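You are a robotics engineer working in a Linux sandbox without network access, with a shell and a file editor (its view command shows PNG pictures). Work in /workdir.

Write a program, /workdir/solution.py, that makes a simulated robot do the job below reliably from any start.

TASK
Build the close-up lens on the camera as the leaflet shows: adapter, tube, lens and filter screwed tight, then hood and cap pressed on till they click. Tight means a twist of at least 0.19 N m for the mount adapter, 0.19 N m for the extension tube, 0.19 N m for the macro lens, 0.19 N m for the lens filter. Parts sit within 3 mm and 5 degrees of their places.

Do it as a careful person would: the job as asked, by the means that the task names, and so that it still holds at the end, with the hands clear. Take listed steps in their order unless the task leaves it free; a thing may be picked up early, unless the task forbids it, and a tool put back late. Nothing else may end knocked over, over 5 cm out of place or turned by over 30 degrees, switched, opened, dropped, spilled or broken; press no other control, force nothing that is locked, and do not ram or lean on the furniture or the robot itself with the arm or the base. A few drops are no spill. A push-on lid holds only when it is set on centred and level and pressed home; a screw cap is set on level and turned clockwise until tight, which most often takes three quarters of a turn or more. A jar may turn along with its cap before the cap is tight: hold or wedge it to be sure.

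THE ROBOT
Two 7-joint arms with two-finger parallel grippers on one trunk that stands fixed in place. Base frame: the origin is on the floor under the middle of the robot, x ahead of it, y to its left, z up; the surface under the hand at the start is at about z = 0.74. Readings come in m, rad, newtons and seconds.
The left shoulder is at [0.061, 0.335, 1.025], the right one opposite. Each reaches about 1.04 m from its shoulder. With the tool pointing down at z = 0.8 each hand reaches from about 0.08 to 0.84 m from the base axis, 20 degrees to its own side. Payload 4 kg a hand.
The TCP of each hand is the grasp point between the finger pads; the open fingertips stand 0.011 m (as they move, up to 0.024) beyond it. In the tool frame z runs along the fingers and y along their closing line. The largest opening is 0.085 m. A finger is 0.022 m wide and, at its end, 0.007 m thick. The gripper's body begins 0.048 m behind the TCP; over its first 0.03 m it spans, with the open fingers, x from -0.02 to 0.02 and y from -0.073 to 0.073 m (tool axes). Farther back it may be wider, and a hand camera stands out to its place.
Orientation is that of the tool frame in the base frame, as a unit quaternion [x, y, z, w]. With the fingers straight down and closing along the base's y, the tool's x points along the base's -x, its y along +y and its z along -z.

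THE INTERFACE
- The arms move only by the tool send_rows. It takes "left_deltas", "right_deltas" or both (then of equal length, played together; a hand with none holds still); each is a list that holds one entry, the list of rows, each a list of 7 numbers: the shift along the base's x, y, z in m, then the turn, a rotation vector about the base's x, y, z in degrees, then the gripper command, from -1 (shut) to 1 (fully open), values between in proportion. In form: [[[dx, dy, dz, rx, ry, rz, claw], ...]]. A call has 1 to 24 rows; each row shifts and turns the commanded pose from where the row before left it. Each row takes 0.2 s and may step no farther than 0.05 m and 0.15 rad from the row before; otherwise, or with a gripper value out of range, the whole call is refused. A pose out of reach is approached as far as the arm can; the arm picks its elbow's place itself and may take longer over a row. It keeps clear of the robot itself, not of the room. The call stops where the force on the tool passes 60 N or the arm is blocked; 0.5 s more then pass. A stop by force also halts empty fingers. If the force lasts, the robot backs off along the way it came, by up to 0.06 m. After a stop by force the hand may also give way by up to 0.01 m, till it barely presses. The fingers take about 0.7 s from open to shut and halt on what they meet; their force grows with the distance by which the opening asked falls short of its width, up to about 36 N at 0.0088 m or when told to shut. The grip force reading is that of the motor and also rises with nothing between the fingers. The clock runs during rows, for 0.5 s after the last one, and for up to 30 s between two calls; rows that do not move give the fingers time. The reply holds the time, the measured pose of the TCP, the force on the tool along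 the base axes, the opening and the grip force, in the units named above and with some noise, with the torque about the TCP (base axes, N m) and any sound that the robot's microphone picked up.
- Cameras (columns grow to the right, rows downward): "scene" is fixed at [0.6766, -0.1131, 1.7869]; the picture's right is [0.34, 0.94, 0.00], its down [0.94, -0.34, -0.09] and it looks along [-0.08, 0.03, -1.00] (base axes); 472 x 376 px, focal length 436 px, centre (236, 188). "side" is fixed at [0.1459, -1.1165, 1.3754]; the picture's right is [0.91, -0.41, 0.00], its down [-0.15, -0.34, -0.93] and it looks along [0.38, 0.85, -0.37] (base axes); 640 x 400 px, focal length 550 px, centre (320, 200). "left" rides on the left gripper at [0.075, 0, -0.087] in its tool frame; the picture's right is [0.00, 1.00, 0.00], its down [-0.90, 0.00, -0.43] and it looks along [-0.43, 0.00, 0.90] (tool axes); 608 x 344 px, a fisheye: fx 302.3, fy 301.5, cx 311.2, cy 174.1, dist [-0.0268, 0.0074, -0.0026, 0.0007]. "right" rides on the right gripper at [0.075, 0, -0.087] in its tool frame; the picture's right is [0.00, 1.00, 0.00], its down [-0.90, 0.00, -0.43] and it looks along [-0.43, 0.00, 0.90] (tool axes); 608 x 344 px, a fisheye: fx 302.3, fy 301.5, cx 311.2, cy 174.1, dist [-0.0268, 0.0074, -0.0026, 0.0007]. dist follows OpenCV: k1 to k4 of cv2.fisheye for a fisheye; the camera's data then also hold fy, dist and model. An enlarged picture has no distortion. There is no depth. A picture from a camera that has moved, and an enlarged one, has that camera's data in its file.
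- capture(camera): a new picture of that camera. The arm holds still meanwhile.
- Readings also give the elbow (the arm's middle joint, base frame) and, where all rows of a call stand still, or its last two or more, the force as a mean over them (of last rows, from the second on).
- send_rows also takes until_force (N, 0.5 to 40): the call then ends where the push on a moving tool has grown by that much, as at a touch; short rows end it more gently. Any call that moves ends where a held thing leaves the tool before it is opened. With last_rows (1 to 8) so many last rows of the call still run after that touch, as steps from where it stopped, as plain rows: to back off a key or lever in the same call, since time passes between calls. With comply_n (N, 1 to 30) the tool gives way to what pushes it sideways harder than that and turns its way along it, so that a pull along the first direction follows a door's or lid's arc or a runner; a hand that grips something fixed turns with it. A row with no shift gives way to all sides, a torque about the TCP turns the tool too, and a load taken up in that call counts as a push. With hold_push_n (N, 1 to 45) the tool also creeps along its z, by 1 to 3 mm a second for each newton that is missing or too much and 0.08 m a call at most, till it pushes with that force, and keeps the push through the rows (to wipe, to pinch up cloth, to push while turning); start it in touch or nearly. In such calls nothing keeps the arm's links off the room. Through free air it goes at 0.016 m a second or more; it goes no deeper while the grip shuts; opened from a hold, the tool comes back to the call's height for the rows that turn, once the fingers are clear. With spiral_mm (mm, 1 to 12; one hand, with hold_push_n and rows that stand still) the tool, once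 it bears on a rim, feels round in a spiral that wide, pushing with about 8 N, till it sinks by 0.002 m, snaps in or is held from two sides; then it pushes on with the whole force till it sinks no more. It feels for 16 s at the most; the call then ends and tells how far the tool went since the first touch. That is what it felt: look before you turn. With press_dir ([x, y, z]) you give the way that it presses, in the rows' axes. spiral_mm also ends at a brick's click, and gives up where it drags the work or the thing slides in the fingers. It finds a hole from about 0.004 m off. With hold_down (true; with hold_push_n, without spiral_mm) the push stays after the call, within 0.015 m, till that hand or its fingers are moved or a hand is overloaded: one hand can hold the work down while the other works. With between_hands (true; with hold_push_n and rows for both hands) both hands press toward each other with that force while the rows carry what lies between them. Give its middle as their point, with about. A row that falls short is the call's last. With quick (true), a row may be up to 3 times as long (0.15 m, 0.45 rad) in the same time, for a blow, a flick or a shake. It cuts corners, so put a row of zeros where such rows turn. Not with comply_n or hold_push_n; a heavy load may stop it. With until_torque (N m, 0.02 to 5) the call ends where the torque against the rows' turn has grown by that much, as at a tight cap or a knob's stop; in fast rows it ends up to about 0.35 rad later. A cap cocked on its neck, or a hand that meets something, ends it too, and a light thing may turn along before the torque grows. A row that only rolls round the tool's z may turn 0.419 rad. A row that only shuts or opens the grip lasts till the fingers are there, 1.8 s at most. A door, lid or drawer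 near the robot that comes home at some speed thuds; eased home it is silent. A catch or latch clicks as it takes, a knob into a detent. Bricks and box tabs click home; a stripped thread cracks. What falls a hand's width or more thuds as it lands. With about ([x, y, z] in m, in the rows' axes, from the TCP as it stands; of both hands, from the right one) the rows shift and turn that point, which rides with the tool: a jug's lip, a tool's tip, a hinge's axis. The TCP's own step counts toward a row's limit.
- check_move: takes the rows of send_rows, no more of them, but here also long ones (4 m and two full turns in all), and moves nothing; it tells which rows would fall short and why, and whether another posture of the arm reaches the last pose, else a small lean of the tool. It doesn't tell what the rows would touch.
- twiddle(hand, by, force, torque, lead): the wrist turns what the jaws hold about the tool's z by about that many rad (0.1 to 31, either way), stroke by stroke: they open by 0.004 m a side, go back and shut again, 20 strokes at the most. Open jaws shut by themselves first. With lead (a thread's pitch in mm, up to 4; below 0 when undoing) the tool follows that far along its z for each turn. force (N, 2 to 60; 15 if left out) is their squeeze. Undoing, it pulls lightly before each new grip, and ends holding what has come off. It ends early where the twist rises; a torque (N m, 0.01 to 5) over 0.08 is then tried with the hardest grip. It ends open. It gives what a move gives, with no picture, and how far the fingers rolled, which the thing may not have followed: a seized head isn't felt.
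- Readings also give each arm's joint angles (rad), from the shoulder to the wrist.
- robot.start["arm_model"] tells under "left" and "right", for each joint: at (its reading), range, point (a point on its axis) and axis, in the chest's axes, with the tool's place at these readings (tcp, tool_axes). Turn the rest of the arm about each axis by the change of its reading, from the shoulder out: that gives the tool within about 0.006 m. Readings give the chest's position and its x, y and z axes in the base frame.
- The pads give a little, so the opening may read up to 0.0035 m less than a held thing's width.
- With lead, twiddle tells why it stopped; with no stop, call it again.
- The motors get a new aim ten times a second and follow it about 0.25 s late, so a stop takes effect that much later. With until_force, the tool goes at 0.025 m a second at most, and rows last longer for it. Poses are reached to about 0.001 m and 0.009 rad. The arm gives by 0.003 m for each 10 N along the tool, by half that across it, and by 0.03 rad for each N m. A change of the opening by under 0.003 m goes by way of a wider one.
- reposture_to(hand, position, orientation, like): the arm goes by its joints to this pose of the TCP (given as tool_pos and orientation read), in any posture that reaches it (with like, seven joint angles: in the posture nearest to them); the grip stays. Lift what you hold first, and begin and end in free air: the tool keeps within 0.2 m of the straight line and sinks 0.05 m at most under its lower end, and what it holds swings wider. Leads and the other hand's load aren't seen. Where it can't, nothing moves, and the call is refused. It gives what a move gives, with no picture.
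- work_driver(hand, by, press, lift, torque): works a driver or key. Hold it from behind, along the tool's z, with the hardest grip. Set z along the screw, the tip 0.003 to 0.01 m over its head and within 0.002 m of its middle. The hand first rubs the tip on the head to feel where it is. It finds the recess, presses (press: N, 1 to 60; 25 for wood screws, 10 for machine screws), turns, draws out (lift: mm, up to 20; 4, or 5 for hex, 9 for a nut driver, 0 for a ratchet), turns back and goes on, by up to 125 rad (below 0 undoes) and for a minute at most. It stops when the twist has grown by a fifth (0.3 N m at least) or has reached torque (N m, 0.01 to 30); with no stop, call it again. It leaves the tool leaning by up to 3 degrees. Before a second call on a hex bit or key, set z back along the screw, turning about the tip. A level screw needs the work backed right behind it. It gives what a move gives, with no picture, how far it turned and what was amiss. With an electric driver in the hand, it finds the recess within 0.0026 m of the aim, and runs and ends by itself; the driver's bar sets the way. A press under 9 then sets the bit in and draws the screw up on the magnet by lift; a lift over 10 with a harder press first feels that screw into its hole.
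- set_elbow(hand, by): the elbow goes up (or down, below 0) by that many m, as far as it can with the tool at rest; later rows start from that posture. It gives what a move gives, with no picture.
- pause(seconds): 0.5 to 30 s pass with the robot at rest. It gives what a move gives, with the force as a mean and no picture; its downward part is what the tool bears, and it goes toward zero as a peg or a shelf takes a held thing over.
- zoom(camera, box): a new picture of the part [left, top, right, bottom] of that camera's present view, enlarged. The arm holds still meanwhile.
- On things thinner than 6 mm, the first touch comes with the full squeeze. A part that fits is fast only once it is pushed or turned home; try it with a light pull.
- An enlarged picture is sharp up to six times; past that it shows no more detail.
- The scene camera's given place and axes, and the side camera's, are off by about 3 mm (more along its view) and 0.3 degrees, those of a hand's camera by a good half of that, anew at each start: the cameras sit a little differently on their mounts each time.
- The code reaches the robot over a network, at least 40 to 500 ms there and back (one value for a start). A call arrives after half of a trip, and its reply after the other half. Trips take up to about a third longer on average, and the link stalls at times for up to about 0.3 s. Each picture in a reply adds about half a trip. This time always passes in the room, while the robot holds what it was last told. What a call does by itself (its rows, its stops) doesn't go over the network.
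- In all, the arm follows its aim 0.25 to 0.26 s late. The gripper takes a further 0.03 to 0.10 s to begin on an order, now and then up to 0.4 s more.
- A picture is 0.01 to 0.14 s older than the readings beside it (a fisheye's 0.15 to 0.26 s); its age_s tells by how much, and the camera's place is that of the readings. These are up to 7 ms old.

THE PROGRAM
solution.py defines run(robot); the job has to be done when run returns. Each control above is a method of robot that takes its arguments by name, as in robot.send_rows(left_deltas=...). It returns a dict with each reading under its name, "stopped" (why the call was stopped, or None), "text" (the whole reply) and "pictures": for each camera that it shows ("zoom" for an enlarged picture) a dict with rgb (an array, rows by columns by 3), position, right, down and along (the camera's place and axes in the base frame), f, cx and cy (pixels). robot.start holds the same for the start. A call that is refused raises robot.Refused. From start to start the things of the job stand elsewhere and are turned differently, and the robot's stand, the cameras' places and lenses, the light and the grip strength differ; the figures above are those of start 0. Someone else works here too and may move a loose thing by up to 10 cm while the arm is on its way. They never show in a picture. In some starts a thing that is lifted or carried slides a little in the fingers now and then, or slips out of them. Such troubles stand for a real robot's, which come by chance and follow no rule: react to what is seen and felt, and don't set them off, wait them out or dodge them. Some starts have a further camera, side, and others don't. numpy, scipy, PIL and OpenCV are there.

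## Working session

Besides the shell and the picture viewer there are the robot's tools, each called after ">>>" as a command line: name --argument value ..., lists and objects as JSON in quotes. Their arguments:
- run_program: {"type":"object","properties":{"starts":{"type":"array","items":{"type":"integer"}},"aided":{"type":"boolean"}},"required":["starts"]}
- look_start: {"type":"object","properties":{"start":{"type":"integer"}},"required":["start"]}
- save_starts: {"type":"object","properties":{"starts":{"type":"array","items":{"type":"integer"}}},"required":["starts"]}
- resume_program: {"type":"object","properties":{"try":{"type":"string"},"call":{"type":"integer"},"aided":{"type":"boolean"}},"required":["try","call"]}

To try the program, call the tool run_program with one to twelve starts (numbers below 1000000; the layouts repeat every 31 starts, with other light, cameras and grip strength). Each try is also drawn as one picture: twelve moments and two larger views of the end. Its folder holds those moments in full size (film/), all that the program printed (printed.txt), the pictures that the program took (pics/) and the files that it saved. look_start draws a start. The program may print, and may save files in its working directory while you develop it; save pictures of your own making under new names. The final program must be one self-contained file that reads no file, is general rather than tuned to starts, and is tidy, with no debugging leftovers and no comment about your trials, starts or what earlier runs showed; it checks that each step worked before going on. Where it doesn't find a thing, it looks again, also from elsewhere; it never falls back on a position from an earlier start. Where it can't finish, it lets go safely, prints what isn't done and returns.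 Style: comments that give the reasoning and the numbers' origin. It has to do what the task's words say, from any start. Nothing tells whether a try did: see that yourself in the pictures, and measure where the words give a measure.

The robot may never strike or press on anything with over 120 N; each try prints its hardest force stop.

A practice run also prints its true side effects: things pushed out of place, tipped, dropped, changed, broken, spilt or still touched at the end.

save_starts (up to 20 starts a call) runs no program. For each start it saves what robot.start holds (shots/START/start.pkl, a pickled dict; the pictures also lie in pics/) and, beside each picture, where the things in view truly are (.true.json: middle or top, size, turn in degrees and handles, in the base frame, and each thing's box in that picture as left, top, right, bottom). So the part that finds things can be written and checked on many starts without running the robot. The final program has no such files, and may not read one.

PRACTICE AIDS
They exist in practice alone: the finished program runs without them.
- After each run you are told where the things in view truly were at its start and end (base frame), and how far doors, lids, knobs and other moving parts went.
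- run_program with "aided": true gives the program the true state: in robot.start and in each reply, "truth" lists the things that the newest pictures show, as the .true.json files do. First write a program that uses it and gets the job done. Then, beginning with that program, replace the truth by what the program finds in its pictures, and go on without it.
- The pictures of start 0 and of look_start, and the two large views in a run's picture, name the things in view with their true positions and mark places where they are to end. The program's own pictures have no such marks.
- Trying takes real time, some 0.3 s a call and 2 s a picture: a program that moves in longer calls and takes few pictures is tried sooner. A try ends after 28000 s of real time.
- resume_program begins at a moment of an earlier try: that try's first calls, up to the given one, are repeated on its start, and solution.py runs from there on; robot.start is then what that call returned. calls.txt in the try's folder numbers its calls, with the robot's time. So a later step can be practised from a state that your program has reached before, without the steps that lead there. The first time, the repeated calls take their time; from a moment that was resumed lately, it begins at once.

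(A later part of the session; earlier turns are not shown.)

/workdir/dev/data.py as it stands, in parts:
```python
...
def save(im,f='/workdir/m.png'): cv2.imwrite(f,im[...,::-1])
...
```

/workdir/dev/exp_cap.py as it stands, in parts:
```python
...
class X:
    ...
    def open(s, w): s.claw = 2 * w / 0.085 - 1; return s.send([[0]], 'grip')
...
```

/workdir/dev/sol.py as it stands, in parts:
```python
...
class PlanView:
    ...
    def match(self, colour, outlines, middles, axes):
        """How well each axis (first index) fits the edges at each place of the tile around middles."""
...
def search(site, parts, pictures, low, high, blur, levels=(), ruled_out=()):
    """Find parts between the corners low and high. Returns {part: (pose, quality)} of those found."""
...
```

>>> run_program --starts '[125,126,140,142,144,145,147,148,149,151,152]' --aided false

```text
start 125: the program ran to its end; ended at 1091 s after 380 calls; force stops 0; side effects: none; picture: runs/018_start125/film.png
truly, at the start (base frame, m): mount adapter middle [0.751, -0.221, 0.76], turned -90.0 degrees; extension tube middle [0.636, -0.256, 0.767], turned 137.0 degrees; macro lens middle [0.76, -0.075, 0.782], turned -151.0 degrees; lens filter middle [0.55, -0.045, 0.757], turned 23.0 degrees; lens hood middle [0.633, 0.109, 0.766], turned -172.0 degrees; hood cap middle [0.563, -0.424, 0.757], turned 154.0 degrees; studio camera middle [0.659, -0.108, 0.775], turned -90.0 degrees; lens parts board middle [0.65, -0.12, 0.761], turned -90.0 degrees
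truly, at the end (base frame, m): mount adapter middle [0.646, -0.119, 0.801], turned 130.0 degrees; extension tube middle [0.646, -0.119, 0.822], turned 6.0 degrees; macro lens middle [0.646, -0.119, 0.865], turned -152.0 degrees; lens filter middle [0.646, -0.119, 0.899], turned 31.0 degrees; lens hood middle [0.646, -0.119, 0.916], turned 148.0 degrees; hood cap middle [0.646, -0.119, 0.934], turned -158.0 degrees; yellow t-shirt middle [0.635, 0.46, 0.774]
The mount adapter is on.
The extension tube is on.
The macro lens is on.
The lens filter is on.
The lens hood is on.
The hood cap is on.

start 126: the program ran to its end; ended at 1341 s after 489 calls; force stops 0; side effects: none; picture: runs/018_start126/film.png
truly, at the start (base frame, m): mount adapter middle [0.451, 0.087, 0.749], turned 122.0 degrees; extension tube middle [0.715, -0.004, 0.767], turned -126.0 degrees; macro lens middle [0.559, -0.059, 0.782], turned -50.0 degrees; lens filter middle [0.728, 0.28, 0.755], turned -89.0 degrees; lens hood middle [0.732, 0.083, 0.763], turned -93.0 degrees; hood cap middle [0.715, -0.102, 0.758], turned 100.0 degrees; studio camera middle [0.609, 0.092, 0.775], turned -90.0 degrees; lens parts board middle [0.6, 0.08, 0.761], turned -90.0 degrees
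truly, at the end (base frame, m): mount adapter middle [0.596, 0.08, 0.801], turned 63.0 degrees; extension tube middle [0.596, 0.08, 0.822], turned -160.0 degrees; macro lens middle [0.596, 0.08, 0.865], turned -151.0 degrees; lens filter middle [0.596, 0.08, 0.899], turned -69.0 degrees; lens hood middle [0.596, 0.08, 0.916], turned -93.0 degrees; hood cap middle [0.596, 0.08, 0.934], turned 81.0 degrees; red t-shirt middle [0.594, -0.49, 0.774]; yellow t-shirt middle [0.585, 0.659, 0.774]
Setback: the mount adapter slipped out of the left hand
The mount adapter is on.
The extension tube is on.
Setback: the macro lens slipped out of the left hand
The macro lens is on.
The lens filter is on.
The lens hood is on.
The hood cap is on.

start 140: the program ran to its end; ended at 1056 s after 393 calls; force stops 0; side effects: none; picture: runs/018_start140/film.png
truly, at the start (base frame, m): mount adapter middle [0.622, -0.26, 0.76], turned 158.0 degrees; extension tube middle [0.515, 0.166, 0.763], turned 9.0 degrees; macro lens middle [0.741, -0.117, 0.782], turned -3.0 degrees; lens filter middle [0.725, 0.103, 0.757], turned -166.0 degrees; lens hood middle [0.64, 0.108, 0.766], turned 90.0 degrees; hood cap middle [0.553, 0.033, 0.758], turned -80.0 degrees; studio camera middle [0.659, -0.008, 0.775], turned -90.0 degrees; lens parts board middle [0.65, -0.02, 0.761], turned -90.0 degrees
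truly, at the end (base frame, m): mount adapter middle [0.646, -0.02, 0.801], turned 168.0 degrees; extension tube middle [0.646, -0.02, 0.822], turned -170.0 degrees; macro lens middle [0.646, -0.02, 0.865], turned -5.0 degrees; lens filter middle [0.646, -0.02, 0.899], turned 146.0 degrees; lens hood middle [0.646, -0.02, 0.916], turned 119.0 degrees; hood cap middle [0.646, -0.02, 0.934], turned -80.0 degrees; yellow t-shirt middle [0.635, 0.56, 0.774]; red t-shirt middle [0.644, -0.589, 0.774]
The mount adapter is on.
The extension tube is on.
The macro lens is on.
The lens filter is on.
The lens hood is on.
The hood cap is on.

start 142: the program ran to its end; ended at 1121 s after 415 calls; force stops 0; side effects: none; picture: runs/018_start142/film.png
truly, at the start (base frame, m): mount adapter middle [0.644, 0.089, 0.76], turned -175.0 degrees; extension tube middle [0.73, 0.101, 0.767], turned 127.0 degrees; macro lens middle [0.75, -0.225, 0.782], turned 110.0 degrees; lens filter middle [0.459, -0.275, 0.746], turned 112.0 degrees; lens hood middle [0.795, -0.032, 0.758], turned -1.0 degrees; hood cap middle [0.497, -0.153, 0.747], turned -62.0 degrees; studio camera middle [0.659, -0.058, 0.775], turned -90.0 degrees; yellow t-shirt middle [0.635, 0.51, 0.774]; lens parts board middle [0.65, -0.07, 0.761], turned -90.0 degrees
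truly, at the end (base frame, m): mount adapter middle [0.646, -0.07, 0.801], turned 111.0 degrees; extension tube middle [0.646, -0.07, 0.822], turned 93.0 degrees; macro lens middle [0.646, -0.07, 0.865], turned 62.0 degrees; lens filter middle [0.646, -0.07, 0.899], turned 137.0 degrees; lens hood middle [0.646, -0.07, 0.916], turned -1.0 degrees; hood cap middle [0.646, -0.069, 0.935], turned 47.0 degrees; yellow t-shirt middle [0.635, 0.51, 0.774]
Setback: the mount adapter is no longer where it was
The mount adapter is on.
The extension tube is on.
The macro lens is on.
The lens filter is on.
The lens hood is on.
The hood cap is on.

start 144: the program ran to its end; ended at 1109 s after 385 calls; force stops 0; side effects: none; picture: runs/018_start144/film.png
truly, at the start (base frame, m): mount adapter middle [0.656, -0.033, 0.76], turned 101.0 degrees; extension tube middle [0.736, 0.12, 0.763], turned 83.0 degrees; macro lens middle [0.717, -0.127, 0.782], turned 131.0 degrees; lens filter middle [0.488, 0.176, 0.757], turned -158.0 degrees; lens hood middle [0.441, 0.056, 0.755], turned -126.0 degrees; hood cap middle [0.739, 0.009, 0.753], turned -16.0 degrees; studio camera middle [0.609, 0.092, 0.775], turned -90.0 degrees; lens parts board middle [0.6, 0.08, 0.761], turned -90.0 degrees; red t-shirt middle [0.594, -0.489, 0.774]
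truly, at the end (base frame, m): mount adapter middle [0.596, 0.081, 0.801], turned 112.0 degrees; extension tube middle [0.596, 0.081, 0.822], turned -56.0 degrees; macro lens middle [0.596, 0.081, 0.865], turned 52.0 degrees; lens filter middle [0.596, 0.081, 0.899], turned 152.0 degrees; lens hood middle [0.596, 0.081, 0.916], turned -116.0 degrees; hood cap middle [0.596, 0.081, 0.934], turned 4.0 degrees; red t-shirt middle [0.594, -0.489, 0.774]; yellow t-shirt middle [0.585, 0.659, 0.774]
The mount adapter is on.
The extension tube is on.
The macro lens is on.
The lens filter is on.
The lens hood is on.
The hood cap is on.

start 145: the program ran to its end; ended at 1167 s after 423 calls; force stops 0; side effects: none; picture: runs/018_start145/film.png
truly, at the start (base frame, m): mount adapter middle [0.6, -0.159, 0.76], turned -65.0 degrees; extension tube middle [0.733, 0.193, 0.763], turned 18.0 degrees; macro lens middle [0.684, -0.05, 0.782], turned -124.0 degrees; lens filter middle [0.581, 0.267, 0.757], turned -16.0 degrees; lens hood middle [0.532, 0.396, 0.762], turned -124.0 degrees; hood cap middle [0.467, 0.078, 0.754], turned -164.0 degrees; studio camera middle [0.609, 0.092, 0.775], turned -90.0 degrees; lens parts board middle [0.6, 0.08, 0.761], turned -90.0 degrees
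truly, at the end (base frame, m): mount adapter middle [0.596, 0.081, 0.801], turned -155.0 degrees; extension tube middle [0.596, 0.081, 0.822], turned -118.0 degrees; macro lens middle [0.596, 0.081, 0.865], turned 144.0 degrees; lens filter middle [0.596, 0.081, 0.899], turned -162.0 degrees; lens hood middle [0.596, 0.081, 0.916], turned 176.0 degrees; hood cap middle [0.596, 0.081, 0.934], turned 64.0 degrees; red t-shirt middle [0.594, -0.489, 0.774]; yellow t-shirt middle [0.585, 0.659, 0.774]
The mount adapter is on.
The extension tube is on.
The macro lens is on.
The lens filter is on.
The lens hood is on.
The hood cap is on.

start 147: the program ran to its end; ended at 1216 s after 395 calls; force stops 0; side effects: none; picture: runs/018_start147/film.png
truly, at the start (base frame, m): mount adapter middle [0.712, 0.028, 0.76], turned 131.0 degrees; extension tube middle [0.696, 0.265, 0.767], turned 146.0 degrees; macro lens middle [0.685, -0.183, 0.782], turned -95.0 degrees; lens filter middle [0.475, 0.119, 0.756], turned 140.0 degrees; lens hood middle [0.617, 0.156, 0.766], turned 129.0 degrees; hood cap middle [0.477, 0.001, 0.757], turned -180.0 degrees; studio camera middle [0.609, 0.042, 0.775], turned -90.0 degrees; lens parts board middle [0.6, 0.03, 0.761], turned -90.0 degrees
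truly, at the end (base frame, m): mount adapter middle [0.596, 0.03, 0.801], turned 11.0 degrees; extension tube middle [0.596, 0.03, 0.822], turned 58.0 degrees; macro lens middle [0.596, 0.03, 0.865], turned -155.0 degrees; lens filter middle [0.596, 0.03, 0.899], turned -105.0 degrees; lens hood middle [0.596, 0.03, 0.916], turned 49.0 degrees; hood cap middle [0.596, 0.031, 0.935], turned 19.0 degrees; red t-shirt middle [0.594, -0.539, 0.774]; yellow t-shirt middle [0.585, 0.609, 0.774]
The mount adapter is on.
The extension tube is on.
The macro lens is on.
The lens filter is on.
The lens hood is on.
Setback: the hood cap is no longer where it was
The hood cap is on.

start 148: the program ran to its end; ended at 1057 s after 382 calls; force stops 0; side effects: none; picture: runs/018_start148/film.png
truly, at the start (base frame, m): mount adapter middle [0.495, -0.117, 0.749], turned -178.0 degrees; extension tube middle [0.79, -0.061, 0.762], turned -85.0 degrees; macro lens middle [0.539, -0.02, 0.782], turned 83.0 degrees; lens filter middle [0.76, 0.055, 0.757], turned 83.0 degrees; lens hood middle [0.553, 0.141, 0.766], turned -70.0 degrees; hood cap middle [0.646, -0.13, 0.758], turned 132.0 degrees; studio camera middle [0.659, -0.008, 0.775], turned -90.0 degrees; lens parts board middle [0.65, -0.02, 0.761], turned -90.0 degrees
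truly, at the end (base frame, m): mount adapter middle [0.645, -0.021, 0.801], turned -147.0 degrees; extension tube middle [0.645, -0.021, 0.822], turned -28.0 degrees; macro lens middle [0.645, -0.021, 0.865], turned 49.0 degrees; lens filter middle [0.645, -0.021, 0.899], turned 82.0 degrees; lens hood middle [0.645, -0.021, 0.916], turned -55.0 degrees; hood cap middle [0.645, -0.021, 0.934], turned -127.0 degrees; yellow t-shirt middle [0.635, 0.559, 0.774]; red t-shirt middle [0.644, -0.59, 0.774]
The mount adapter is on.
The extension tube is on.
The macro lens is on.
The lens filter is on.
The lens hood is on.
The hood cap is on.

start 149: the program ran to its end; ended at 1235 s after 490 calls; force stops 0; side effects: none; picture: runs/018_start149/film.png
truly, at the start (base frame, m): mount adapter middle [0.789, -0.146, 0.755], turned -174.0 degrees; extension tube middle [0.649, 0.196, 0.767], turned -35.0 degrees; macro lens middle [0.552, -0.078, 0.782], turned 0.0 degrees; lens filter middle [0.539, 0.066, 0.757], turned -134.0 degrees; lens hood middle [0.562, 0.221, 0.766], turned 10.0 degrees; hood cap middle [0.505, -0.184, 0.75], turned -100.0 degrees; studio camera middle [0.659, -0.008, 0.775], turned -90.0 degrees; lens parts board middle [0.65, -0.02, 0.761], turned -90.0 degrees
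truly, at the end (base frame, m): mount adapter middle [0.646, -0.02, 0.801], turned 172.0 degrees; extension tube middle [0.646, -0.02, 0.822], turned -5.0 degrees; macro lens middle [0.646, -0.02, 0.865], turned 130.0 degrees; lens filter middle [0.646, -0.02, 0.899], turned -150.0 degrees; lens hood middle [0.646, -0.02, 0.916], turned -142.0 degrees; hood cap middle [0.646, -0.02, 0.935], turned 70.0 degrees; yellow t-shirt middle [0.635, 0.56, 0.774]; red t-shirt middle [0.644, -0.589, 0.774]
The mount adapter is on.
The extension tube is on.
The macro lens is on.
Setback: the lens filter slipped out of the right hand
The lens filter is on.
Setback: the lens hood slipped out of the left hand
The lens hood is on.
The hood cap is on.

start 151: the program ran to its end; ended at 1326 s after 488 calls; force stops 0; side effects: none; picture: runs/018_start151/film.png
truly, at the start (base frame, m): mount adapter middle [0.506, -0.062, 0.752], turned -104.0 degrees; extension tube middle [0.662, 0.273, 0.767], turned 48.0 degrees; macro lens middle [0.758, 0.139, 0.782], turned -99.0 degrees; lens filter middle [0.756, -0.011, 0.757], turned -153.0 degrees; lens hood middle [0.532, 0.053, 0.766], turned -72.0 degrees; hood cap middle [0.504, -0.183, 0.75], turned 26.0 degrees; studio camera middle [0.659, 0.042, 0.775], turned -90.0 degrees
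truly, at the end (base frame, m): mount adapter middle [0.646, 0.031, 0.801], turned 108.0 degrees; extension tube middle [0.646, 0.031, 0.822], turned -37.0 degrees; macro lens middle [0.646, 0.031, 0.865], turned -79.0 degrees; lens filter middle [0.646, 0.031, 0.899], turned -171.0 degrees; lens hood middle [0.646, 0.031, 0.916], turned -33.0 degrees; hood cap middle [0.646, 0.031, 0.934], turned -178.0 degrees; red t-shirt middle [0.644, -0.54, 0.774]; yellow t-shirt middle [0.635, 0.609, 0.774]
The mount adapter is on.
Setback: the extension tube slipped out of the left hand
Setback: the extension tube slipped out of the left hand
The extension tube is on.
The macro lens is on.
The lens filter is on.
The lens hood is on.
The hood cap is on.

start 152: the program ran to its end; ended at 1230 s after 390 calls; force stops 0; side effects: none; picture: runs/018_start152/film.png
truly, at the start (base frame, m): mount adapter middle [0.545, -0.217, 0.749], turned -87.0 degrees; extension tube middle [0.557, -0.078, 0.759], turned -36.0 degrees; macro lens middle [0.731, -0.364, 0.782], turned 95.0 degrees; lens filter middle [0.695, 0.002, 0.757], turned -115.0 degrees; lens hood middle [0.605, 0.16, 0.766], turned -107.0 degrees; hood cap middle [0.814, -0.269, 0.758], turned 113.0 degrees
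truly, at the end (base frame, m): mount adapter middle [0.696, -0.119, 0.801], turned -56.0 degrees; extension tube middle [0.696, -0.119, 0.822], turned 94.0 degrees; macro lens middle [0.696, -0.119, 0.865], turned 45.0 degrees; lens filter middle [0.696, -0.119, 0.899], turned 168.0 degrees; lens hood middle [0.696, -0.119, 0.916], turned -116.0 degrees; hood cap middle [0.696, -0.119, 0.935], turned 102.0 degrees
The mount adapter is on.
The extension tube is on.
The macro lens is on.
The lens filter is on.
The lens hood is on.
The hood cap is on.
```

```bash
cd /workdir && cat > dev/audit.py <<'E'
import re,glob,sys
for d in sorted(glob.glob(f'runs/{sys.argv[1]}_start*'),key=lambda d:int(d.split('start')[1])):
    L=open(d+'/log.txt').read().split('\n')
    out=[];i=0
    while i<len(L):
        if '> screw' in L[i]:
            part=re.search(r'\) (\w+) \(',L[i]).group(1); j=i+1; tw=[]; rolled=0
            while ' . ' in L[j] :
                m=re.search(r'F \[([^\]]*)\] M \[([^\]]*)\] w([\d.]+)',L[j]); 
                M=[float(x) for x in m.group(2).split()]
                r=re.search(r'fingers rolled=([\d.-]+)',L[j])
                if r: rolled+=float(r.group(1))
                if re.search(r'\. [lr] 4  \[',L[j]): tw.append(M[2])
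                j+=1
            out.append(f'{part[:4]} {rolled:.1f} '+','.join('%.2f'%t for t in tw[-4:])+f' n{len(tw)}')
            i=j
        i+=1
    print(d, ' | '.join(out))
    print('    heard:',[(l.split()[0],l.split('heard=')[1][:40], 'hold' if 'hold_push' in l else '') for l in L if 'heard=' in l])
    print('    press:',[re.search(r'F \[[^\]]*\]',l).group(0) for l in L if 'hold_push' in l], [l.split('->')[1][:34] for l in L if 'inspect ->' in l][-2:], [l[7:20] for l in L if 'JOB END' in l])
    print('    setbacks:',[(l.split()[0],l.split('Setback')[-1].split('Bump')[-1][:60]) for l in L if re.match(r' *[\d.]+  ! ',l)])
E
python3 dev/audit.py 018; cat dev/mont.py
```

```text
runs/018_start125 adap 18.6 0.17,0.30,0.32,0.35 n5 | tube 18.6 0.15,0.20,0.33,0.30 n4 | lens 18.4 0.12,0.30,0.33 n3 | filt 18.4 0.17,0.35,0.31 n3
    heard: [('981.2', 'snap', ''), ('1070.0', 'snap', 'hold')]
    press: ['F [-1.4 -1.1 11.8]'] [' (645.8 -118.4 934.7 tilt 0.2 az 1', ' (646.5 -118.2 933.8 tilt 0.4 az -'] [' JOB END 2 [a']
    setbacks: []
runs/018_start126 adap 18.7 0.13,0.33,0.37 n3 | tube 18.7 0.23,0.30,0.31,0.31 n5 | lens 18.6 0.14,0.30,0.34 n3 | filt 18.6 0.14,0.25,0.33,0.31 n5
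    heard: [('1214.8', 'snap', ''), ('1320.3', 'snap', 'hold')]
    press: ['F [-0.9  1.3 11.9]'] [' (596.6 79.5 935.0 tilt 0.1 az -11', ' (596.3 79.3 934.0 tilt 0.2 az 101'] [' JOB END 2 [a']
    setbacks: [('163.2', "('the mount adapter slipped out of the left hand')"), ('711.5', "('the macro lens slipped out of the left hand')")]
runs/018_start140 adap 18.4 0.12,0.23,0.33,0.36 n4 | tube 18.4 0.10,0.28,0.32,0.34 n4 | lens 18.4 0.27,0.36 n2 | filt 18.4 0.14,0.25,0.32,0.34 n4
    heard: [('935.4', 'snap', ''), ('1036.8', 'snap', 'hold')]
    press: ['F [-2.8 -1.8 11.5]'] [' (645.5 -20.4 934.6 tilt 1.4 az -1', ' (645.7 -20.4 933.6 tilt 0.4 az -1'] [' JOB END 2 [a']
    setbacks: []
runs/018_start142 adap 18.4 0.08,0.10,0.70 n3 | tube 18.4 0.11,0.20,0.40,0.55 n4 | lens 18.4 0.16,0.23,0.35,0.32 n4 | filt 18.2 0.08,0.19,0.34,0.38 n4
    heard: [('1012.8', 'snap', ''), ('1099.7', 'snap', '')]
    press: ['F [-2.1 -0.7 11.7]'] [' (645.6 -68.8 935.4 tilt 0.5 az 62', ' (645.7 -68.5 934.6 tilt 0.2 az -1'] [' JOB END 2 [a']
    setbacks: [('142.1', "('the mount adapter is no longer where it was')")]
runs/018_start144 adap 18.8 0.17,0.32,0.35,0.31 n5 | tube 18.0 0.13,0.32,0.33 n3 | lens 18.0 0.09,0.32,0.36 n3 | filt 18.6 0.23,0.31,0.32,0.31 n5
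    heard: [('991.2', 'snap', ''), ('1088.3', 'snap', 'hold')]
    press: ['F [-2.4  1.7 12. ]'] [' (596.6 80.8 934.4 tilt 0.2 az 82)', ' (596.3 80.9 934.1 tilt 0.3 az 45)'] [' JOB END 2 [a']
    setbacks: []
runs/018_start145 adap 18.0 0.26,0.30,0.31,0.26 n7 | tube 18.0 0.22,0.30,0.25,0.34 n5 | lens 18.7 0.30,0.30,0.25,0.35 n5 | filt 18.7 0.17,0.24,0.26,0.36 n4
    heard: [('1018.4', 'snap', ''), ('1146.2', 'snap', 'hold')]
    press: ['F [-2.5  1.5 11.6]'] [' (596.2 81.1 935.1 tilt 0.1 az 156', ' (596.6 81.3 933.8 tilt 0.1 az -11'] [' JOB END 2 [a']
    setbacks: []
runs/018_start147 adap 18.7 0.13,0.49 n2 | tube 18.7 0.51 n1 | lens 18.7 0.19,0.14,0.31,0.36 n4 | filt 18.7 0.13,0.33,0.28,0.30 n5
    heard: [('1073.4', 'snap', ''), ('1191.9', 'snap', '')]
    press: ['F [ 0.4  1.  12. ]'] [' (595.5 31.0 934.7 tilt 0.2 az -10', ' (595.7 31.1 934.7 tilt 0.3 az -51'] [' JOB END 2 [a']
    setbacks: [('1112.7', "('the hood cap is no longer where it was')")]
runs/018_start148 adap 18.4 0.29,0.38 n2 | tube 18.4 0.33 n1 | lens 18.4 0.27,0.33,0.27,0.30 n5 | filt 18.4 0.30,0.26,0.30,0.31 n5
    heard: [('937.6', 'snap', ''), ('1036.3', 'snap', 'hold')]
    press: ['F [-2.3 -0.9 10.7]'] [' (643.9 -20.8 935.4 tilt 0.5 az -6', ' (643.9 -21.3 934.3 tilt 0.4 az 2)'] [' JOB END 2 [a']
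    setbacks: []
runs/018_start149 adap 18.4 0.08,0.23,0.33,0.47 n4 | tube 18.4 0.09,0.25,0.31,0.43 n4 | lens 18.4 0.16,0.33,0.36 n3 | filt 18.4 0.14,0.16,0.35,0.49 n4
    heard: [('762.1', 'thud', ''), ('1030.0', 'thud', ''), ('1114.9', 'snap', ''), ('1213.1', 'snap', '')]
    press: ['F [-2.2 -1.7 12.9]'] [' (646.2 -20.7 934.5 tilt 0.1 az -1', ' (646.2 -20.8 934.3 tilt 0.2 az -1'] [' JOB END 2 [a']
    setbacks: [('762.1', "('the lens filter slipped out of the right hand')"), ('1030.0', "('the lens hood slipped out of the left hand')")]
runs/018_start151 adap 18.6 0.26,0.33,0.27,0.35 n5 | tube 18.6 0.19,0.27,0.38,0.31 n5 | lens 18.4 0.11,0.16,0.59 n3 | filt 18.4 0.16,0.36,0.27,0.38 n5
    heard: [('1203.8', 'snap', ''), ('1306.0', 'snap', 'hold')]
    press: ['F [-0.3  1.6 11.5]'] [' (645.5 30.6 934.9 tilt 0.3 az -64', ' (645.6 31.1 933.4 tilt 0.2 az 157'] [' JOB END 2 [a']
    setbacks: [('378.4', "('the extension tube slipped out of the left hand')"), ('470.9', "('the extension tube slipped out of the left hand')")]
runs/018_start152 adap 18.4 0.25,0.31 n2 | tube 18.4 0.19,0.32,0.35,0.35 n5 | lens 18.4 0.14,0.26,0.34,0.35 n4 | filt 18.2 0.09,0.34,0.39 n3
    heard: [('1090.4', 'snap', ''), ('1203.9', 'snap', '')]
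    press: ['F [-2.5 -1.  12. ]'] [' (697.3 -119.6 934.5 tilt 1.2 az -', ' (697.1 -119.5 934.6 tilt 0.4 az -'] [' JOB END 2 [a']
    setbacks: []
import sys
from PIL import Image, ImageDraw
# mont.py cols size files...
cols=int(sys.argv[1]); w=int(sys.argv[2]); fs=sys.argv[3:]
ims=[Image.open(f).convert('RGB') for f in fs]
ims=[i.resize((w,int(i.height*w/i.width)),Image.LANCZOS) for i in ims]
h=max(i.height for i in ims)
W=Image.new('RGB',(w*cols,h*((len(ims)+cols-1)//cols)))
for k,i in enumerate(ims):
    ImageDraw.Draw(i).text((3,3),'/'.join(fs[k].split('/')[-3:])[-44:],fill=(255,255,0))
    W.paste(i,(w*(k%cols),h*(k//cols)))
W.save('/workdir/m.png')
```

```bash
cd /workdir && cat > dev/ends.py <<'E'
import glob,sys
from PIL import Image, ImageDraw
ds=sorted(glob.glob(f'runs/{sys.argv[1]}_start*'),key=lambda d:int(d.split('start')[1]))
W,H=420,335
im=Image.new('RGB',(4*W,H*((len(ds)+3)//4)))
for i,d in enumerate(ds):
    f=sorted(glob.glob(d+'/film/*.png'))[-1]
    t=Image.open(f).convert('RGB').resize((W,H)); ImageDraw.Draw(t).text((4,4),d.split('_')[1],fill=(255,255,0))
    im.paste(t,(i%4*W,i//4*H))
im.save('m.png')
E
python3 dev/ends.py 018
```

```text
(no output)
```

View /workdir/m.png

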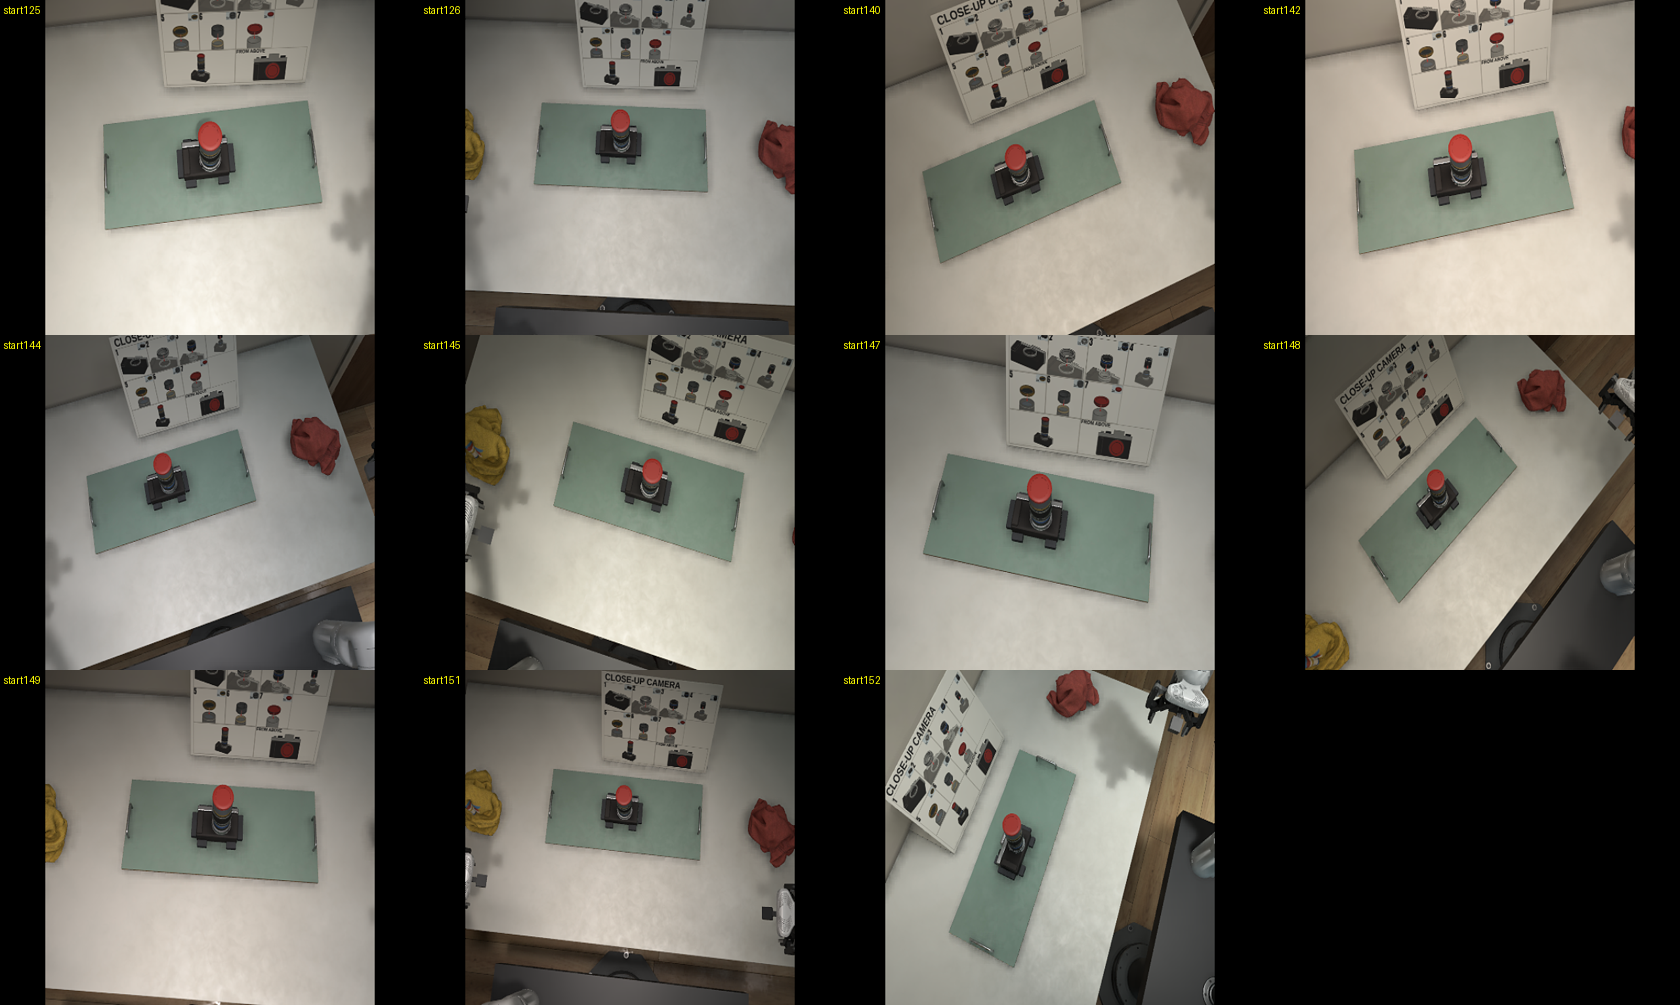

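```bash
cd /workdir && for s in 142 147 149 152 125; do echo == $s; awk '/> press/{f=1} f' runs/018_start$s/log.txt | grep -E "heard|hold_push|until_force': 3" | sed -E 's/ j \[[^]]*\]//; s/M \[[^]]*\]//; s/stopped in.*asked/STOP/' | cut -c1-200; done
```

```text
== 142
1099.7      . r 12 {'until_force': 3} [646.3 -68.5 965.7] t0.1 F [ 0.2 -0.6  0.7]  w0.1 d [ 0.3 -0.2  6. ] stopped in row 6 (right hand): the force on the tool changed by as much as  heard=snap
1101.7      . r 7 {'hold_push_n': 12} [646.5 -68.3 965.5] t0.2 F [-2.1 -0.7 11.7]  w0.1 d [ 0.2  0.2 -0.2] 
== 147
1191.9      . l 12 {'until_force': 3} [596.4  30.7 965.7] t0.1 F [-0.5  0.2  0.7]  w0.0 d [ 1.  -0.3  6.5] stopped in row 5 (left hand): the force on the tool changed by as much as w heard=snap
1194.1      . l 7 {'hold_push_n': 12} [596.2  30.4 965.5] t0.4 F [ 0.4  1.  12. ]  w0.0 d [-0.2 -0.3 -0.2] 
== 149
1213.1      . r 13 {'until_force': 3} [646.8 -20.5 965.7] t0.0 F [-0.3  0.1  0.8]  w0.2 d [ 0.4 -0.1  6.1] stopped in row 9 (right hand): the force on the tool changed by as much as  heard=snap
1215.1      . r 7 {'hold_push_n': 12} [646.9 -20.5 965.6] t0.3 F [-2.2 -1.7 12.9]  w0.2 d [ 0.1  0.  -0.1] 
== 152
1203.9      . r 13 {'until_force': 3} [ 698.6 -118.5  965.6] t0.3 F [-0.7  0.1  1.2]  w0.0 d [1.1 1.  5.7] stopped in row 9 (right hand): the force on the tool changed by as much as  heard=snap
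1206.2      . r 7 {'hold_push_n': 12} [ 698.8 -118.6  965.5] t0.4 F [-2.5 -1.  12. ]  w0.0 d [ 0.2 -0.1 -0.1] 
== 125
1067.9      . r 12 {'until_force': 3} [ 646.5 -117.8  965.9] t0.3 F [0.1 0.  0.2]  w0.0 d [0.4 0.4 6.1] stopped in row 7 (right hand): the force on the tool changed by as much as 
1070.0      . r 7 {'hold_push_n': 12} [ 646.7 -117.5  964.3] t0.2 F [-1.4 -1.1 11.8]  w0.0 d [ 0.2  0.3 -1.6]  heard=snap
```

>>> run_program --starts '[124,127,128,132,133,137,141,143,146,150,153]' --aided false

```text
start 124: the program ran to its end; ended at 1051 s after 383 calls; force stops 0; side effects: none; picture: runs/019_start124/film.png
truly, at the start (base frame, m): mount adapter middle [0.541, -0.14, 0.76], turned 50.0 degrees; extension tube middle [0.654, 0.175, 0.767], turned 81.0 degrees; macro lens middle [0.669, -0.253, 0.782], turned -80.0 degrees; lens filter middle [0.573, 0.04, 0.757], turned 89.0 degrees; lens hood middle [0.758, -0.077, 0.766], turned 85.0 degrees; hood cap middle [0.75, -0.16, 0.758], turned 86.0 degrees; studio camera middle [0.659, -0.058, 0.775], turned -90.0 degrees; lens parts board middle [0.65, -0.07, 0.761], turned -90.0 degrees
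truly, at the end (base frame, m): mount adapter middle [0.647, -0.069, 0.801], turned -80.0 degrees; extension tube middle [0.647, -0.069, 0.822], turned 131.0 degrees; macro lens middle [0.647, -0.069, 0.865], turned -152.0 degrees; lens filter middle [0.647, -0.069, 0.899], turned 51.0 degrees; lens hood middle [0.647, -0.069, 0.916], turned 55.0 degrees; hood cap middle [0.647, -0.069, 0.934], turned 47.0 degrees; yellow t-shirt middle [0.635, 0.51, 0.774]
The mount adapter is on.
The extension tube is on.
The macro lens is on.
The lens filter is on.
The lens hood is on.
The hood cap is on.

start 127: the program ran to its end; ended at 1122 s after 391 calls; force stops 0; side effects: none; picture: runs/019_start127/film.png
truly, at the start (base frame, m): mount adapter middle [0.72, -0.228, 0.76], turned 134.0 degrees; extension tube middle [0.569, 0.149, 0.764], turned 56.0 degrees; macro lens middle [0.846, -0.061, 0.774], turned 14.0 degrees; lens filter middle [0.52, -0.035, 0.746], turned -58.0 degrees; lens hood middle [0.698, 0.028, 0.766], turned 174.0 degrees; hood cap middle [0.721, -0.357, 0.758], turned -68.0 degrees; studio camera middle [0.709, -0.108, 0.775], turned -90.0 degrees; lens parts board middle [0.7, -0.12, 0.761], turned -90.0 degrees; yellow t-shirt middle [0.685, 0.46, 0.774]
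truly, at the end (base frame, m): mount adapter middle [0.696, -0.12, 0.801], turned 104.0 degrees; extension tube middle [0.696, -0.12, 0.822], turned 172.0 degrees; macro lens middle [0.696, -0.12, 0.865], turned 62.0 degrees; lens filter middle [0.696, -0.12, 0.899], turned -15.0 degrees; lens hood middle [0.696, -0.12, 0.916], turned 154.0 degrees; hood cap middle [0.696, -0.12, 0.935], turned 11.0 degrees
The mount adapter is on.
The extension tube is on.
The macro lens is on.
The lens filter is on.
The lens hood is on.
The hood cap is on.

start 128: the program ran to its end; ended at 135 s after 69 calls; force stops 0; side effects: none; picture: runs/019_start128/film.png
truly, at the start (base frame, m): mount adapter middle [0.692, -0.163, 0.76], turned 43.0 degrees; extension tube middle [0.744, 0.302, 0.767], turned -116.0 degrees; macro lens middle [0.58, -0.159, 0.782], turned -103.0 degrees; lens filter middle [0.573, 0.01, 0.757], turned 32.0 degrees; lens hood middle [0.564, 0.129, 0.766], turned -63.0 degrees; hood cap middle [0.683, 0.02, 0.758], turned 132.0 degrees; studio camera middle [0.659, 0.142, 0.775], turned -90.0 degrees; lens parts board middle [0.65, 0.13, 0.761], turned -90.0 degrees; red t-shirt middle [0.644, -0.44, 0.774]
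truly, at the end (base frame, m): mount adapter middle [0.692, -0.163, 0.76], turned 43.0 degrees; extension tube middle [0.744, 0.302, 0.767], turned -116.0 degrees; macro lens middle [0.58, -0.159, 0.782], turned -103.0 degrees; lens filter middle [0.573, 0.01, 0.757], turned 32.0 degrees; lens hood middle [0.564, 0.129, 0.766], turned -63.0 degrees; hood cap middle [0.683, 0.02, 0.758], turned 132.0 degrees; red t-shirt middle [0.644, -0.44, 0.774]
Stopped: the mount adapter is threaded on a post of the board's handle and cannot come off. Not done: mount adapter, extension tube, macro lens, lens filter, lens hood, hood cap

start 132: the program ran to its end; ended at 138 s after 69 calls; force stops 0; side effects: none; picture: runs/019_start132/film.png
truly, at the start (base frame, m): mount adapter middle [0.646, -0.214, 0.76], turned 41.0 degrees; extension tube middle [0.45, 0.136, 0.756], turned -119.0 degrees; macro lens middle [0.444, 0.056, 0.771], turned 9.0 degrees; lens filter middle [0.525, 0.281, 0.757], turned -117.0 degrees; lens hood middle [0.731, 0.077, 0.763], turned -118.0 degrees; hood cap middle [0.685, -0.098, 0.758], turned -172.0 degrees; studio camera middle [0.609, 0.092, 0.775], turned -90.0 degrees; lens parts board middle [0.6, 0.08, 0.761], turned -90.0 degrees
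truly, at the end (base frame, m): mount adapter middle [0.646, -0.214, 0.76], turned 41.0 degrees; extension tube middle [0.45, 0.136, 0.756], turned -119.0 degrees; macro lens middle [0.444, 0.056, 0.771], turned 9.0 degrees; lens filter middle [0.525, 0.281, 0.757], turned -117.0 degrees; lens hood middle [0.731, 0.077, 0.763], turned -118.0 degrees; hood cap middle [0.685, -0.098, 0.758], turned -172.0 degrees; red t-shirt middle [0.594, -0.489, 0.774]; yellow t-shirt middle [0.585, 0.659, 0.774]
Stopped: the mount adapter is threaded on a post of the board's handle and cannot come off. Not done: mount adapter, extension tube, macro lens, lens filter, lens hood, hood cap

start 133: the program ran to its end; ended at 1152 s after 412 calls; force stops 0; side effects: none; picture: runs/019_start133/film.png
truly, at the start (base frame, m): mount adapter middle [0.484, -0.16, 0.76], turned -104.0 degrees; extension tube middle [0.518, 0.194, 0.763], turned -130.0 degrees; macro lens middle [0.775, -0.172, 0.776], turned 96.0 degrees; lens filter middle [0.646, -0.002, 0.757], turned -179.0 degrees; lens hood middle [0.647, 0.13, 0.766], turned -12.0 degrees; hood cap middle [0.732, -0.327, 0.754], turned 99.0 degrees; studio camera middle [0.609, -0.108, 0.775], turned -90.0 degrees; lens parts board middle [0.6, -0.12, 0.761], turned -90.0 degrees
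truly, at the end (base frame, m): mount adapter middle [0.595, -0.12, 0.801], turned -83.0 degrees; extension tube middle [0.595, -0.12, 0.822], turned 162.0 degrees; macro lens middle [0.595, -0.12, 0.865], turned -160.0 degrees; lens filter middle [0.595, -0.12, 0.899], turned 29.0 degrees; lens hood middle [0.595, -0.12, 0.916], turned -32.0 degrees; hood cap middle [0.595, -0.12, 0.934], turned 101.0 degrees; yellow t-shirt middle [0.585, 0.459, 0.774]
The mount adapter is on.
The extension tube is on.
The macro lens is on.
Setback: the lens filter is no longer where it was
The lens filter is on.
The lens hood is on.
The hood cap is on.

start 137: the program ran to its end; ended at 1176 s after 474 calls; force stops 0; side effects: none; picture: runs/019_start137/film.png
truly, at the start (base frame, m): mount adapter middle [0.47, -0.229, 0.757], turned -119.0 degrees; extension tube middle [0.469, 0.033, 0.764], turned -147.0 degrees; macro lens middle [0.772, 0.028, 0.776], turned 78.0 degrees; lens filter middle [0.521, -0.142, 0.757], turned 9.0 degrees; lens hood middle [0.529, 0.231, 0.766], turned 50.0 degrees; hood cap middle [0.745, -0.181, 0.75], turned -108.0 degrees; studio camera middle [0.609, -0.008, 0.775], turned -90.0 degrees; lens parts board middle [0.6, -0.02, 0.761], turned -90.0 degrees; yellow t-shirt middle [0.585, 0.559, 0.774]
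truly, at the end (base frame, m): mount adapter middle [0.596, -0.019, 0.801], turned -104.0 degrees; extension tube middle [0.596, -0.019, 0.822], turned 30.0 degrees; macro lens middle [0.596, -0.019, 0.865], turned -35.0 degrees; lens filter middle [0.596, -0.019, 0.899], turned -73.0 degrees; lens hood middle [0.596, -0.019, 0.916], turned -30.0 degrees; hood cap middle [0.596, -0.019, 0.934], turned -96.0 degrees; yellow t-shirt middle [0.585, 0.559, 0.774]; red t-shirt middle [0.594, -0.589, 0.774]
The mount adapter is on.
The extension tube is on.
The macro lens is on.
The lens filter is on.
The lens hood is on.
Setback: the hood cap slipped out of the right hand
The hood cap is on.

start 141: the program ran to its end; ended at 1181 s after 476 calls; force stops 0; side effects: none; picture: runs/019_start141/film.png
truly, at the start (base frame, m): mount adapter middle [0.652, -0.317, 0.76], turned -4.0 degrees; extension tube middle [0.519, 0.121, 0.764], turned -117.0 degrees; macro lens middle [0.728, -0.17, 0.782], turned 152.0 degrees; lens filter middle [0.637, 0.105, 0.757], turned 104.0 degrees; lens hood middle [0.8, 0.175, 0.755], turned 41.0 degrees; hood cap middle [0.578, -0.324, 0.757], turned 0.0 degrees; studio camera middle [0.659, -0.008, 0.775], turned -90.0 degrees; lens parts board middle [0.65, -0.02, 0.761], turned -90.0 degrees
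truly, at the end (base frame, m): mount adapter middle [0.646, -0.021, 0.801], turned -94.0 degrees; extension tube middle [0.646, -0.021, 0.822], turned 58.0 degrees; macro lens middle [0.646, -0.021, 0.865], turned 72.0 degrees; lens filter middle [0.646, -0.021, 0.899], turned -163.0 degrees; lens hood middle [0.646, -0.021, 0.916], turned 61.0 degrees; hood cap middle [0.646, -0.021, 0.934], turned -7.0 degrees; yellow t-shirt middle [0.635, 0.56, 0.774]; red t-shirt middle [0.644, -0.589, 0.774]
The mount adapter is on.
The extension tube is on.
The macro lens is on.
The lens filter is on.
The lens hood is on.
Setback: the hood cap slipped out of the right hand
Setback: the hood cap slipped out of the right hand
The hood cap is on.

start 143: the program ran to its end; ended at 1202 s after 468 calls; force stops 0; side effects: none; picture: runs/019_start143/film.png
truly, at the start (base frame, m): mount adapter middle [0.467, -0.11, 0.756], turned -176.0 degrees; extension tube middle [0.732, 0.089, 0.763], turned 162.0 degrees; macro lens middle [0.759, 0.173, 0.777], turned 95.0 degrees; lens filter middle [0.664, 0.303, 0.757], turned 1.0 degrees; lens hood middle [0.46, 0.274, 0.761], turned 13.0 degrees; hood cap middle [0.595, -0.144, 0.758], turned 46.0 degrees; studio camera middle [0.609, 0.092, 0.775], turned -90.0 degrees; lens parts board middle [0.6, 0.08, 0.761], turned -90.0 degrees
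truly, at the end (base frame, m): mount adapter middle [0.596, 0.081, 0.801], turned -145.0 degrees; extension tube middle [0.596, 0.081, 0.822], turned 32.0 degrees; macro lens middle [0.596, 0.081, 0.865], turned -7.0 degrees; lens filter middle [0.596, 0.081, 0.899], turned 154.0 degrees; lens hood middle [0.596, 0.081, 0.916], turned -116.0 degrees; hood cap middle [0.596, 0.081, 0.934], turned 37.0 degrees; red t-shirt middle [0.594, -0.49, 0.774]; yellow t-shirt middle [0.585, 0.659, 0.774]
The mount adapter is on.
The extension tube is on.
The macro lens is on.
The lens filter is on.
The lens hood is on.
The hood cap is on.

start 146: the program ran to its end; ended at 1225 s after 470 calls; force stops 0; side effects: none; picture: runs/019_start146/film.png
truly, at the start (base frame, m): mount adapter middle [0.449, -0.228, 0.749], turned 13.0 degrees; extension tube middle [0.529, 0.082, 0.767], turned -6.0 degrees; macro lens middle [0.764, -0.13, 0.774], turned -116.0 degrees; lens filter middle [0.602, -0.31, 0.757], turned -174.0 degrees; lens hood middle [0.653, 0.005, 0.766], turned -159.0 degrees; hood cap middle [0.506, -0.114, 0.758], turned -47.0 degrees; studio camera middle [0.609, -0.108, 0.775], turned -90.0 degrees; lens parts board middle [0.6, -0.12, 0.761], turned -90.0 degrees
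truly, at the end (base frame, m): mount adapter middle [0.595, -0.12, 0.801], turned -10.0 degrees; extension tube middle [0.595, -0.12, 0.822], turned -78.0 degrees; macro lens middle [0.595, -0.12, 0.865], turned -46.0 degrees; lens filter middle [0.595, -0.12, 0.899], turned 76.0 degrees; lens hood middle [0.595, -0.12, 0.916], turned 166.0 degrees; hood cap middle [0.595, -0.12, 0.934], turned 144.0 degrees; yellow t-shirt middle [0.585, 0.459, 0.774]
Setback: the right hand met something
The mount adapter is on.
The extension tube is on.
Setback: the macro lens slipped out of the right hand
The macro lens is on.
The lens filter is on.
The lens hood is on.
The hood cap is on.

start 150: the program ran to its end; ended at 957 s after 446 calls; force stops 0; side effects: none; picture: runs/019_start150/film.png
truly, at the start (base frame, m): mount adapter middle [0.523, -0.125, 0.758], turned -81.0 degrees; extension tube middle [0.782, 0.338, 0.763], turned 31.0 degrees; macro lens middle [0.803, -0.107, 0.767], turned -116.0 degrees; lens filter middle [0.511, 0.279, 0.752], turned -149.0 degrees; lens hood middle [0.55, 0.162, 0.766], turned 51.0 degrees; hood cap middle [0.638, -0.041, 0.758], turned 49.0 degrees; studio camera middle [0.659, 0.142, 0.775], turned -90.0 degrees; lens parts board middle [0.65, 0.13, 0.761], turned -90.0 degrees
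truly, at the end (base frame, m): mount adapter middle [0.646, 0.13, 0.801], turned 99.0 degrees; extension tube middle [0.646, 0.13, 0.822], turned -81.0 degrees; macro lens middle [0.803, -0.108, 0.767], turned -116.0 degrees; lens filter middle [0.51, 0.279, 0.752], turned -149.0 degrees; lens hood middle [0.55, 0.162, 0.766], turned 51.0 degrees; hood cap middle [0.638, -0.041, 0.758], turned 49.0 degrees; red t-shirt middle [0.644, -0.44, 0.774]
The mount adapter is on.
The extension tube is on.
Stopped: the macro lens is nowhere to be seen. Not done: macro lens, lens filter, lens hood, hood cap

start 153: the program ran to its end; ended at 1139 s after 392 calls; force stops 0; side effects: none; picture: runs/019_start153/film.png
truly, at the start (base frame, m): mount adapter middle [0.57, 0.188, 0.76], turned -103.0 degrees; extension tube middle [0.769, 0.222, 0.767], turned -84.0 degrees; macro lens middle [0.7, -0.198, 0.782], turned 20.0 degrees; lens filter middle [0.759, 0.145, 0.757], turned -178.0 degrees; lens hood middle [0.762, 0.032, 0.766], turned 154.0 degrees; hood cap middle [0.549, 0.077, 0.758], turned -70.0 degrees; studio camera middle [0.659, 0.042, 0.775], turned -90.0 degrees; lens parts board middle [0.65, 0.03, 0.761], turned -90.0 degrees
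truly, at the end (base frame, m): mount adapter middle [0.646, 0.03, 0.801], turned -135.0 degrees; extension tube middle [0.646, 0.03, 0.822], turned -57.0 degrees; macro lens middle [0.646, 0.03, 0.865], turned 40.0 degrees; lens filter middle [0.646, 0.03, 0.899], turned -171.0 degrees; lens hood middle [0.646, 0.03, 0.916], turned -166.0 degrees; hood cap middle [0.646, 0.03, 0.934], turned 49.0 degrees; red t-shirt middle [0.644, -0.539, 0.774]; yellow t-shirt middle [0.635, 0.61, 0.774]
The mount adapter is on.
The extension tube is on.
The macro lens is on.
The lens filter is on.
The lens hood is on.
The hood cap is on.
```

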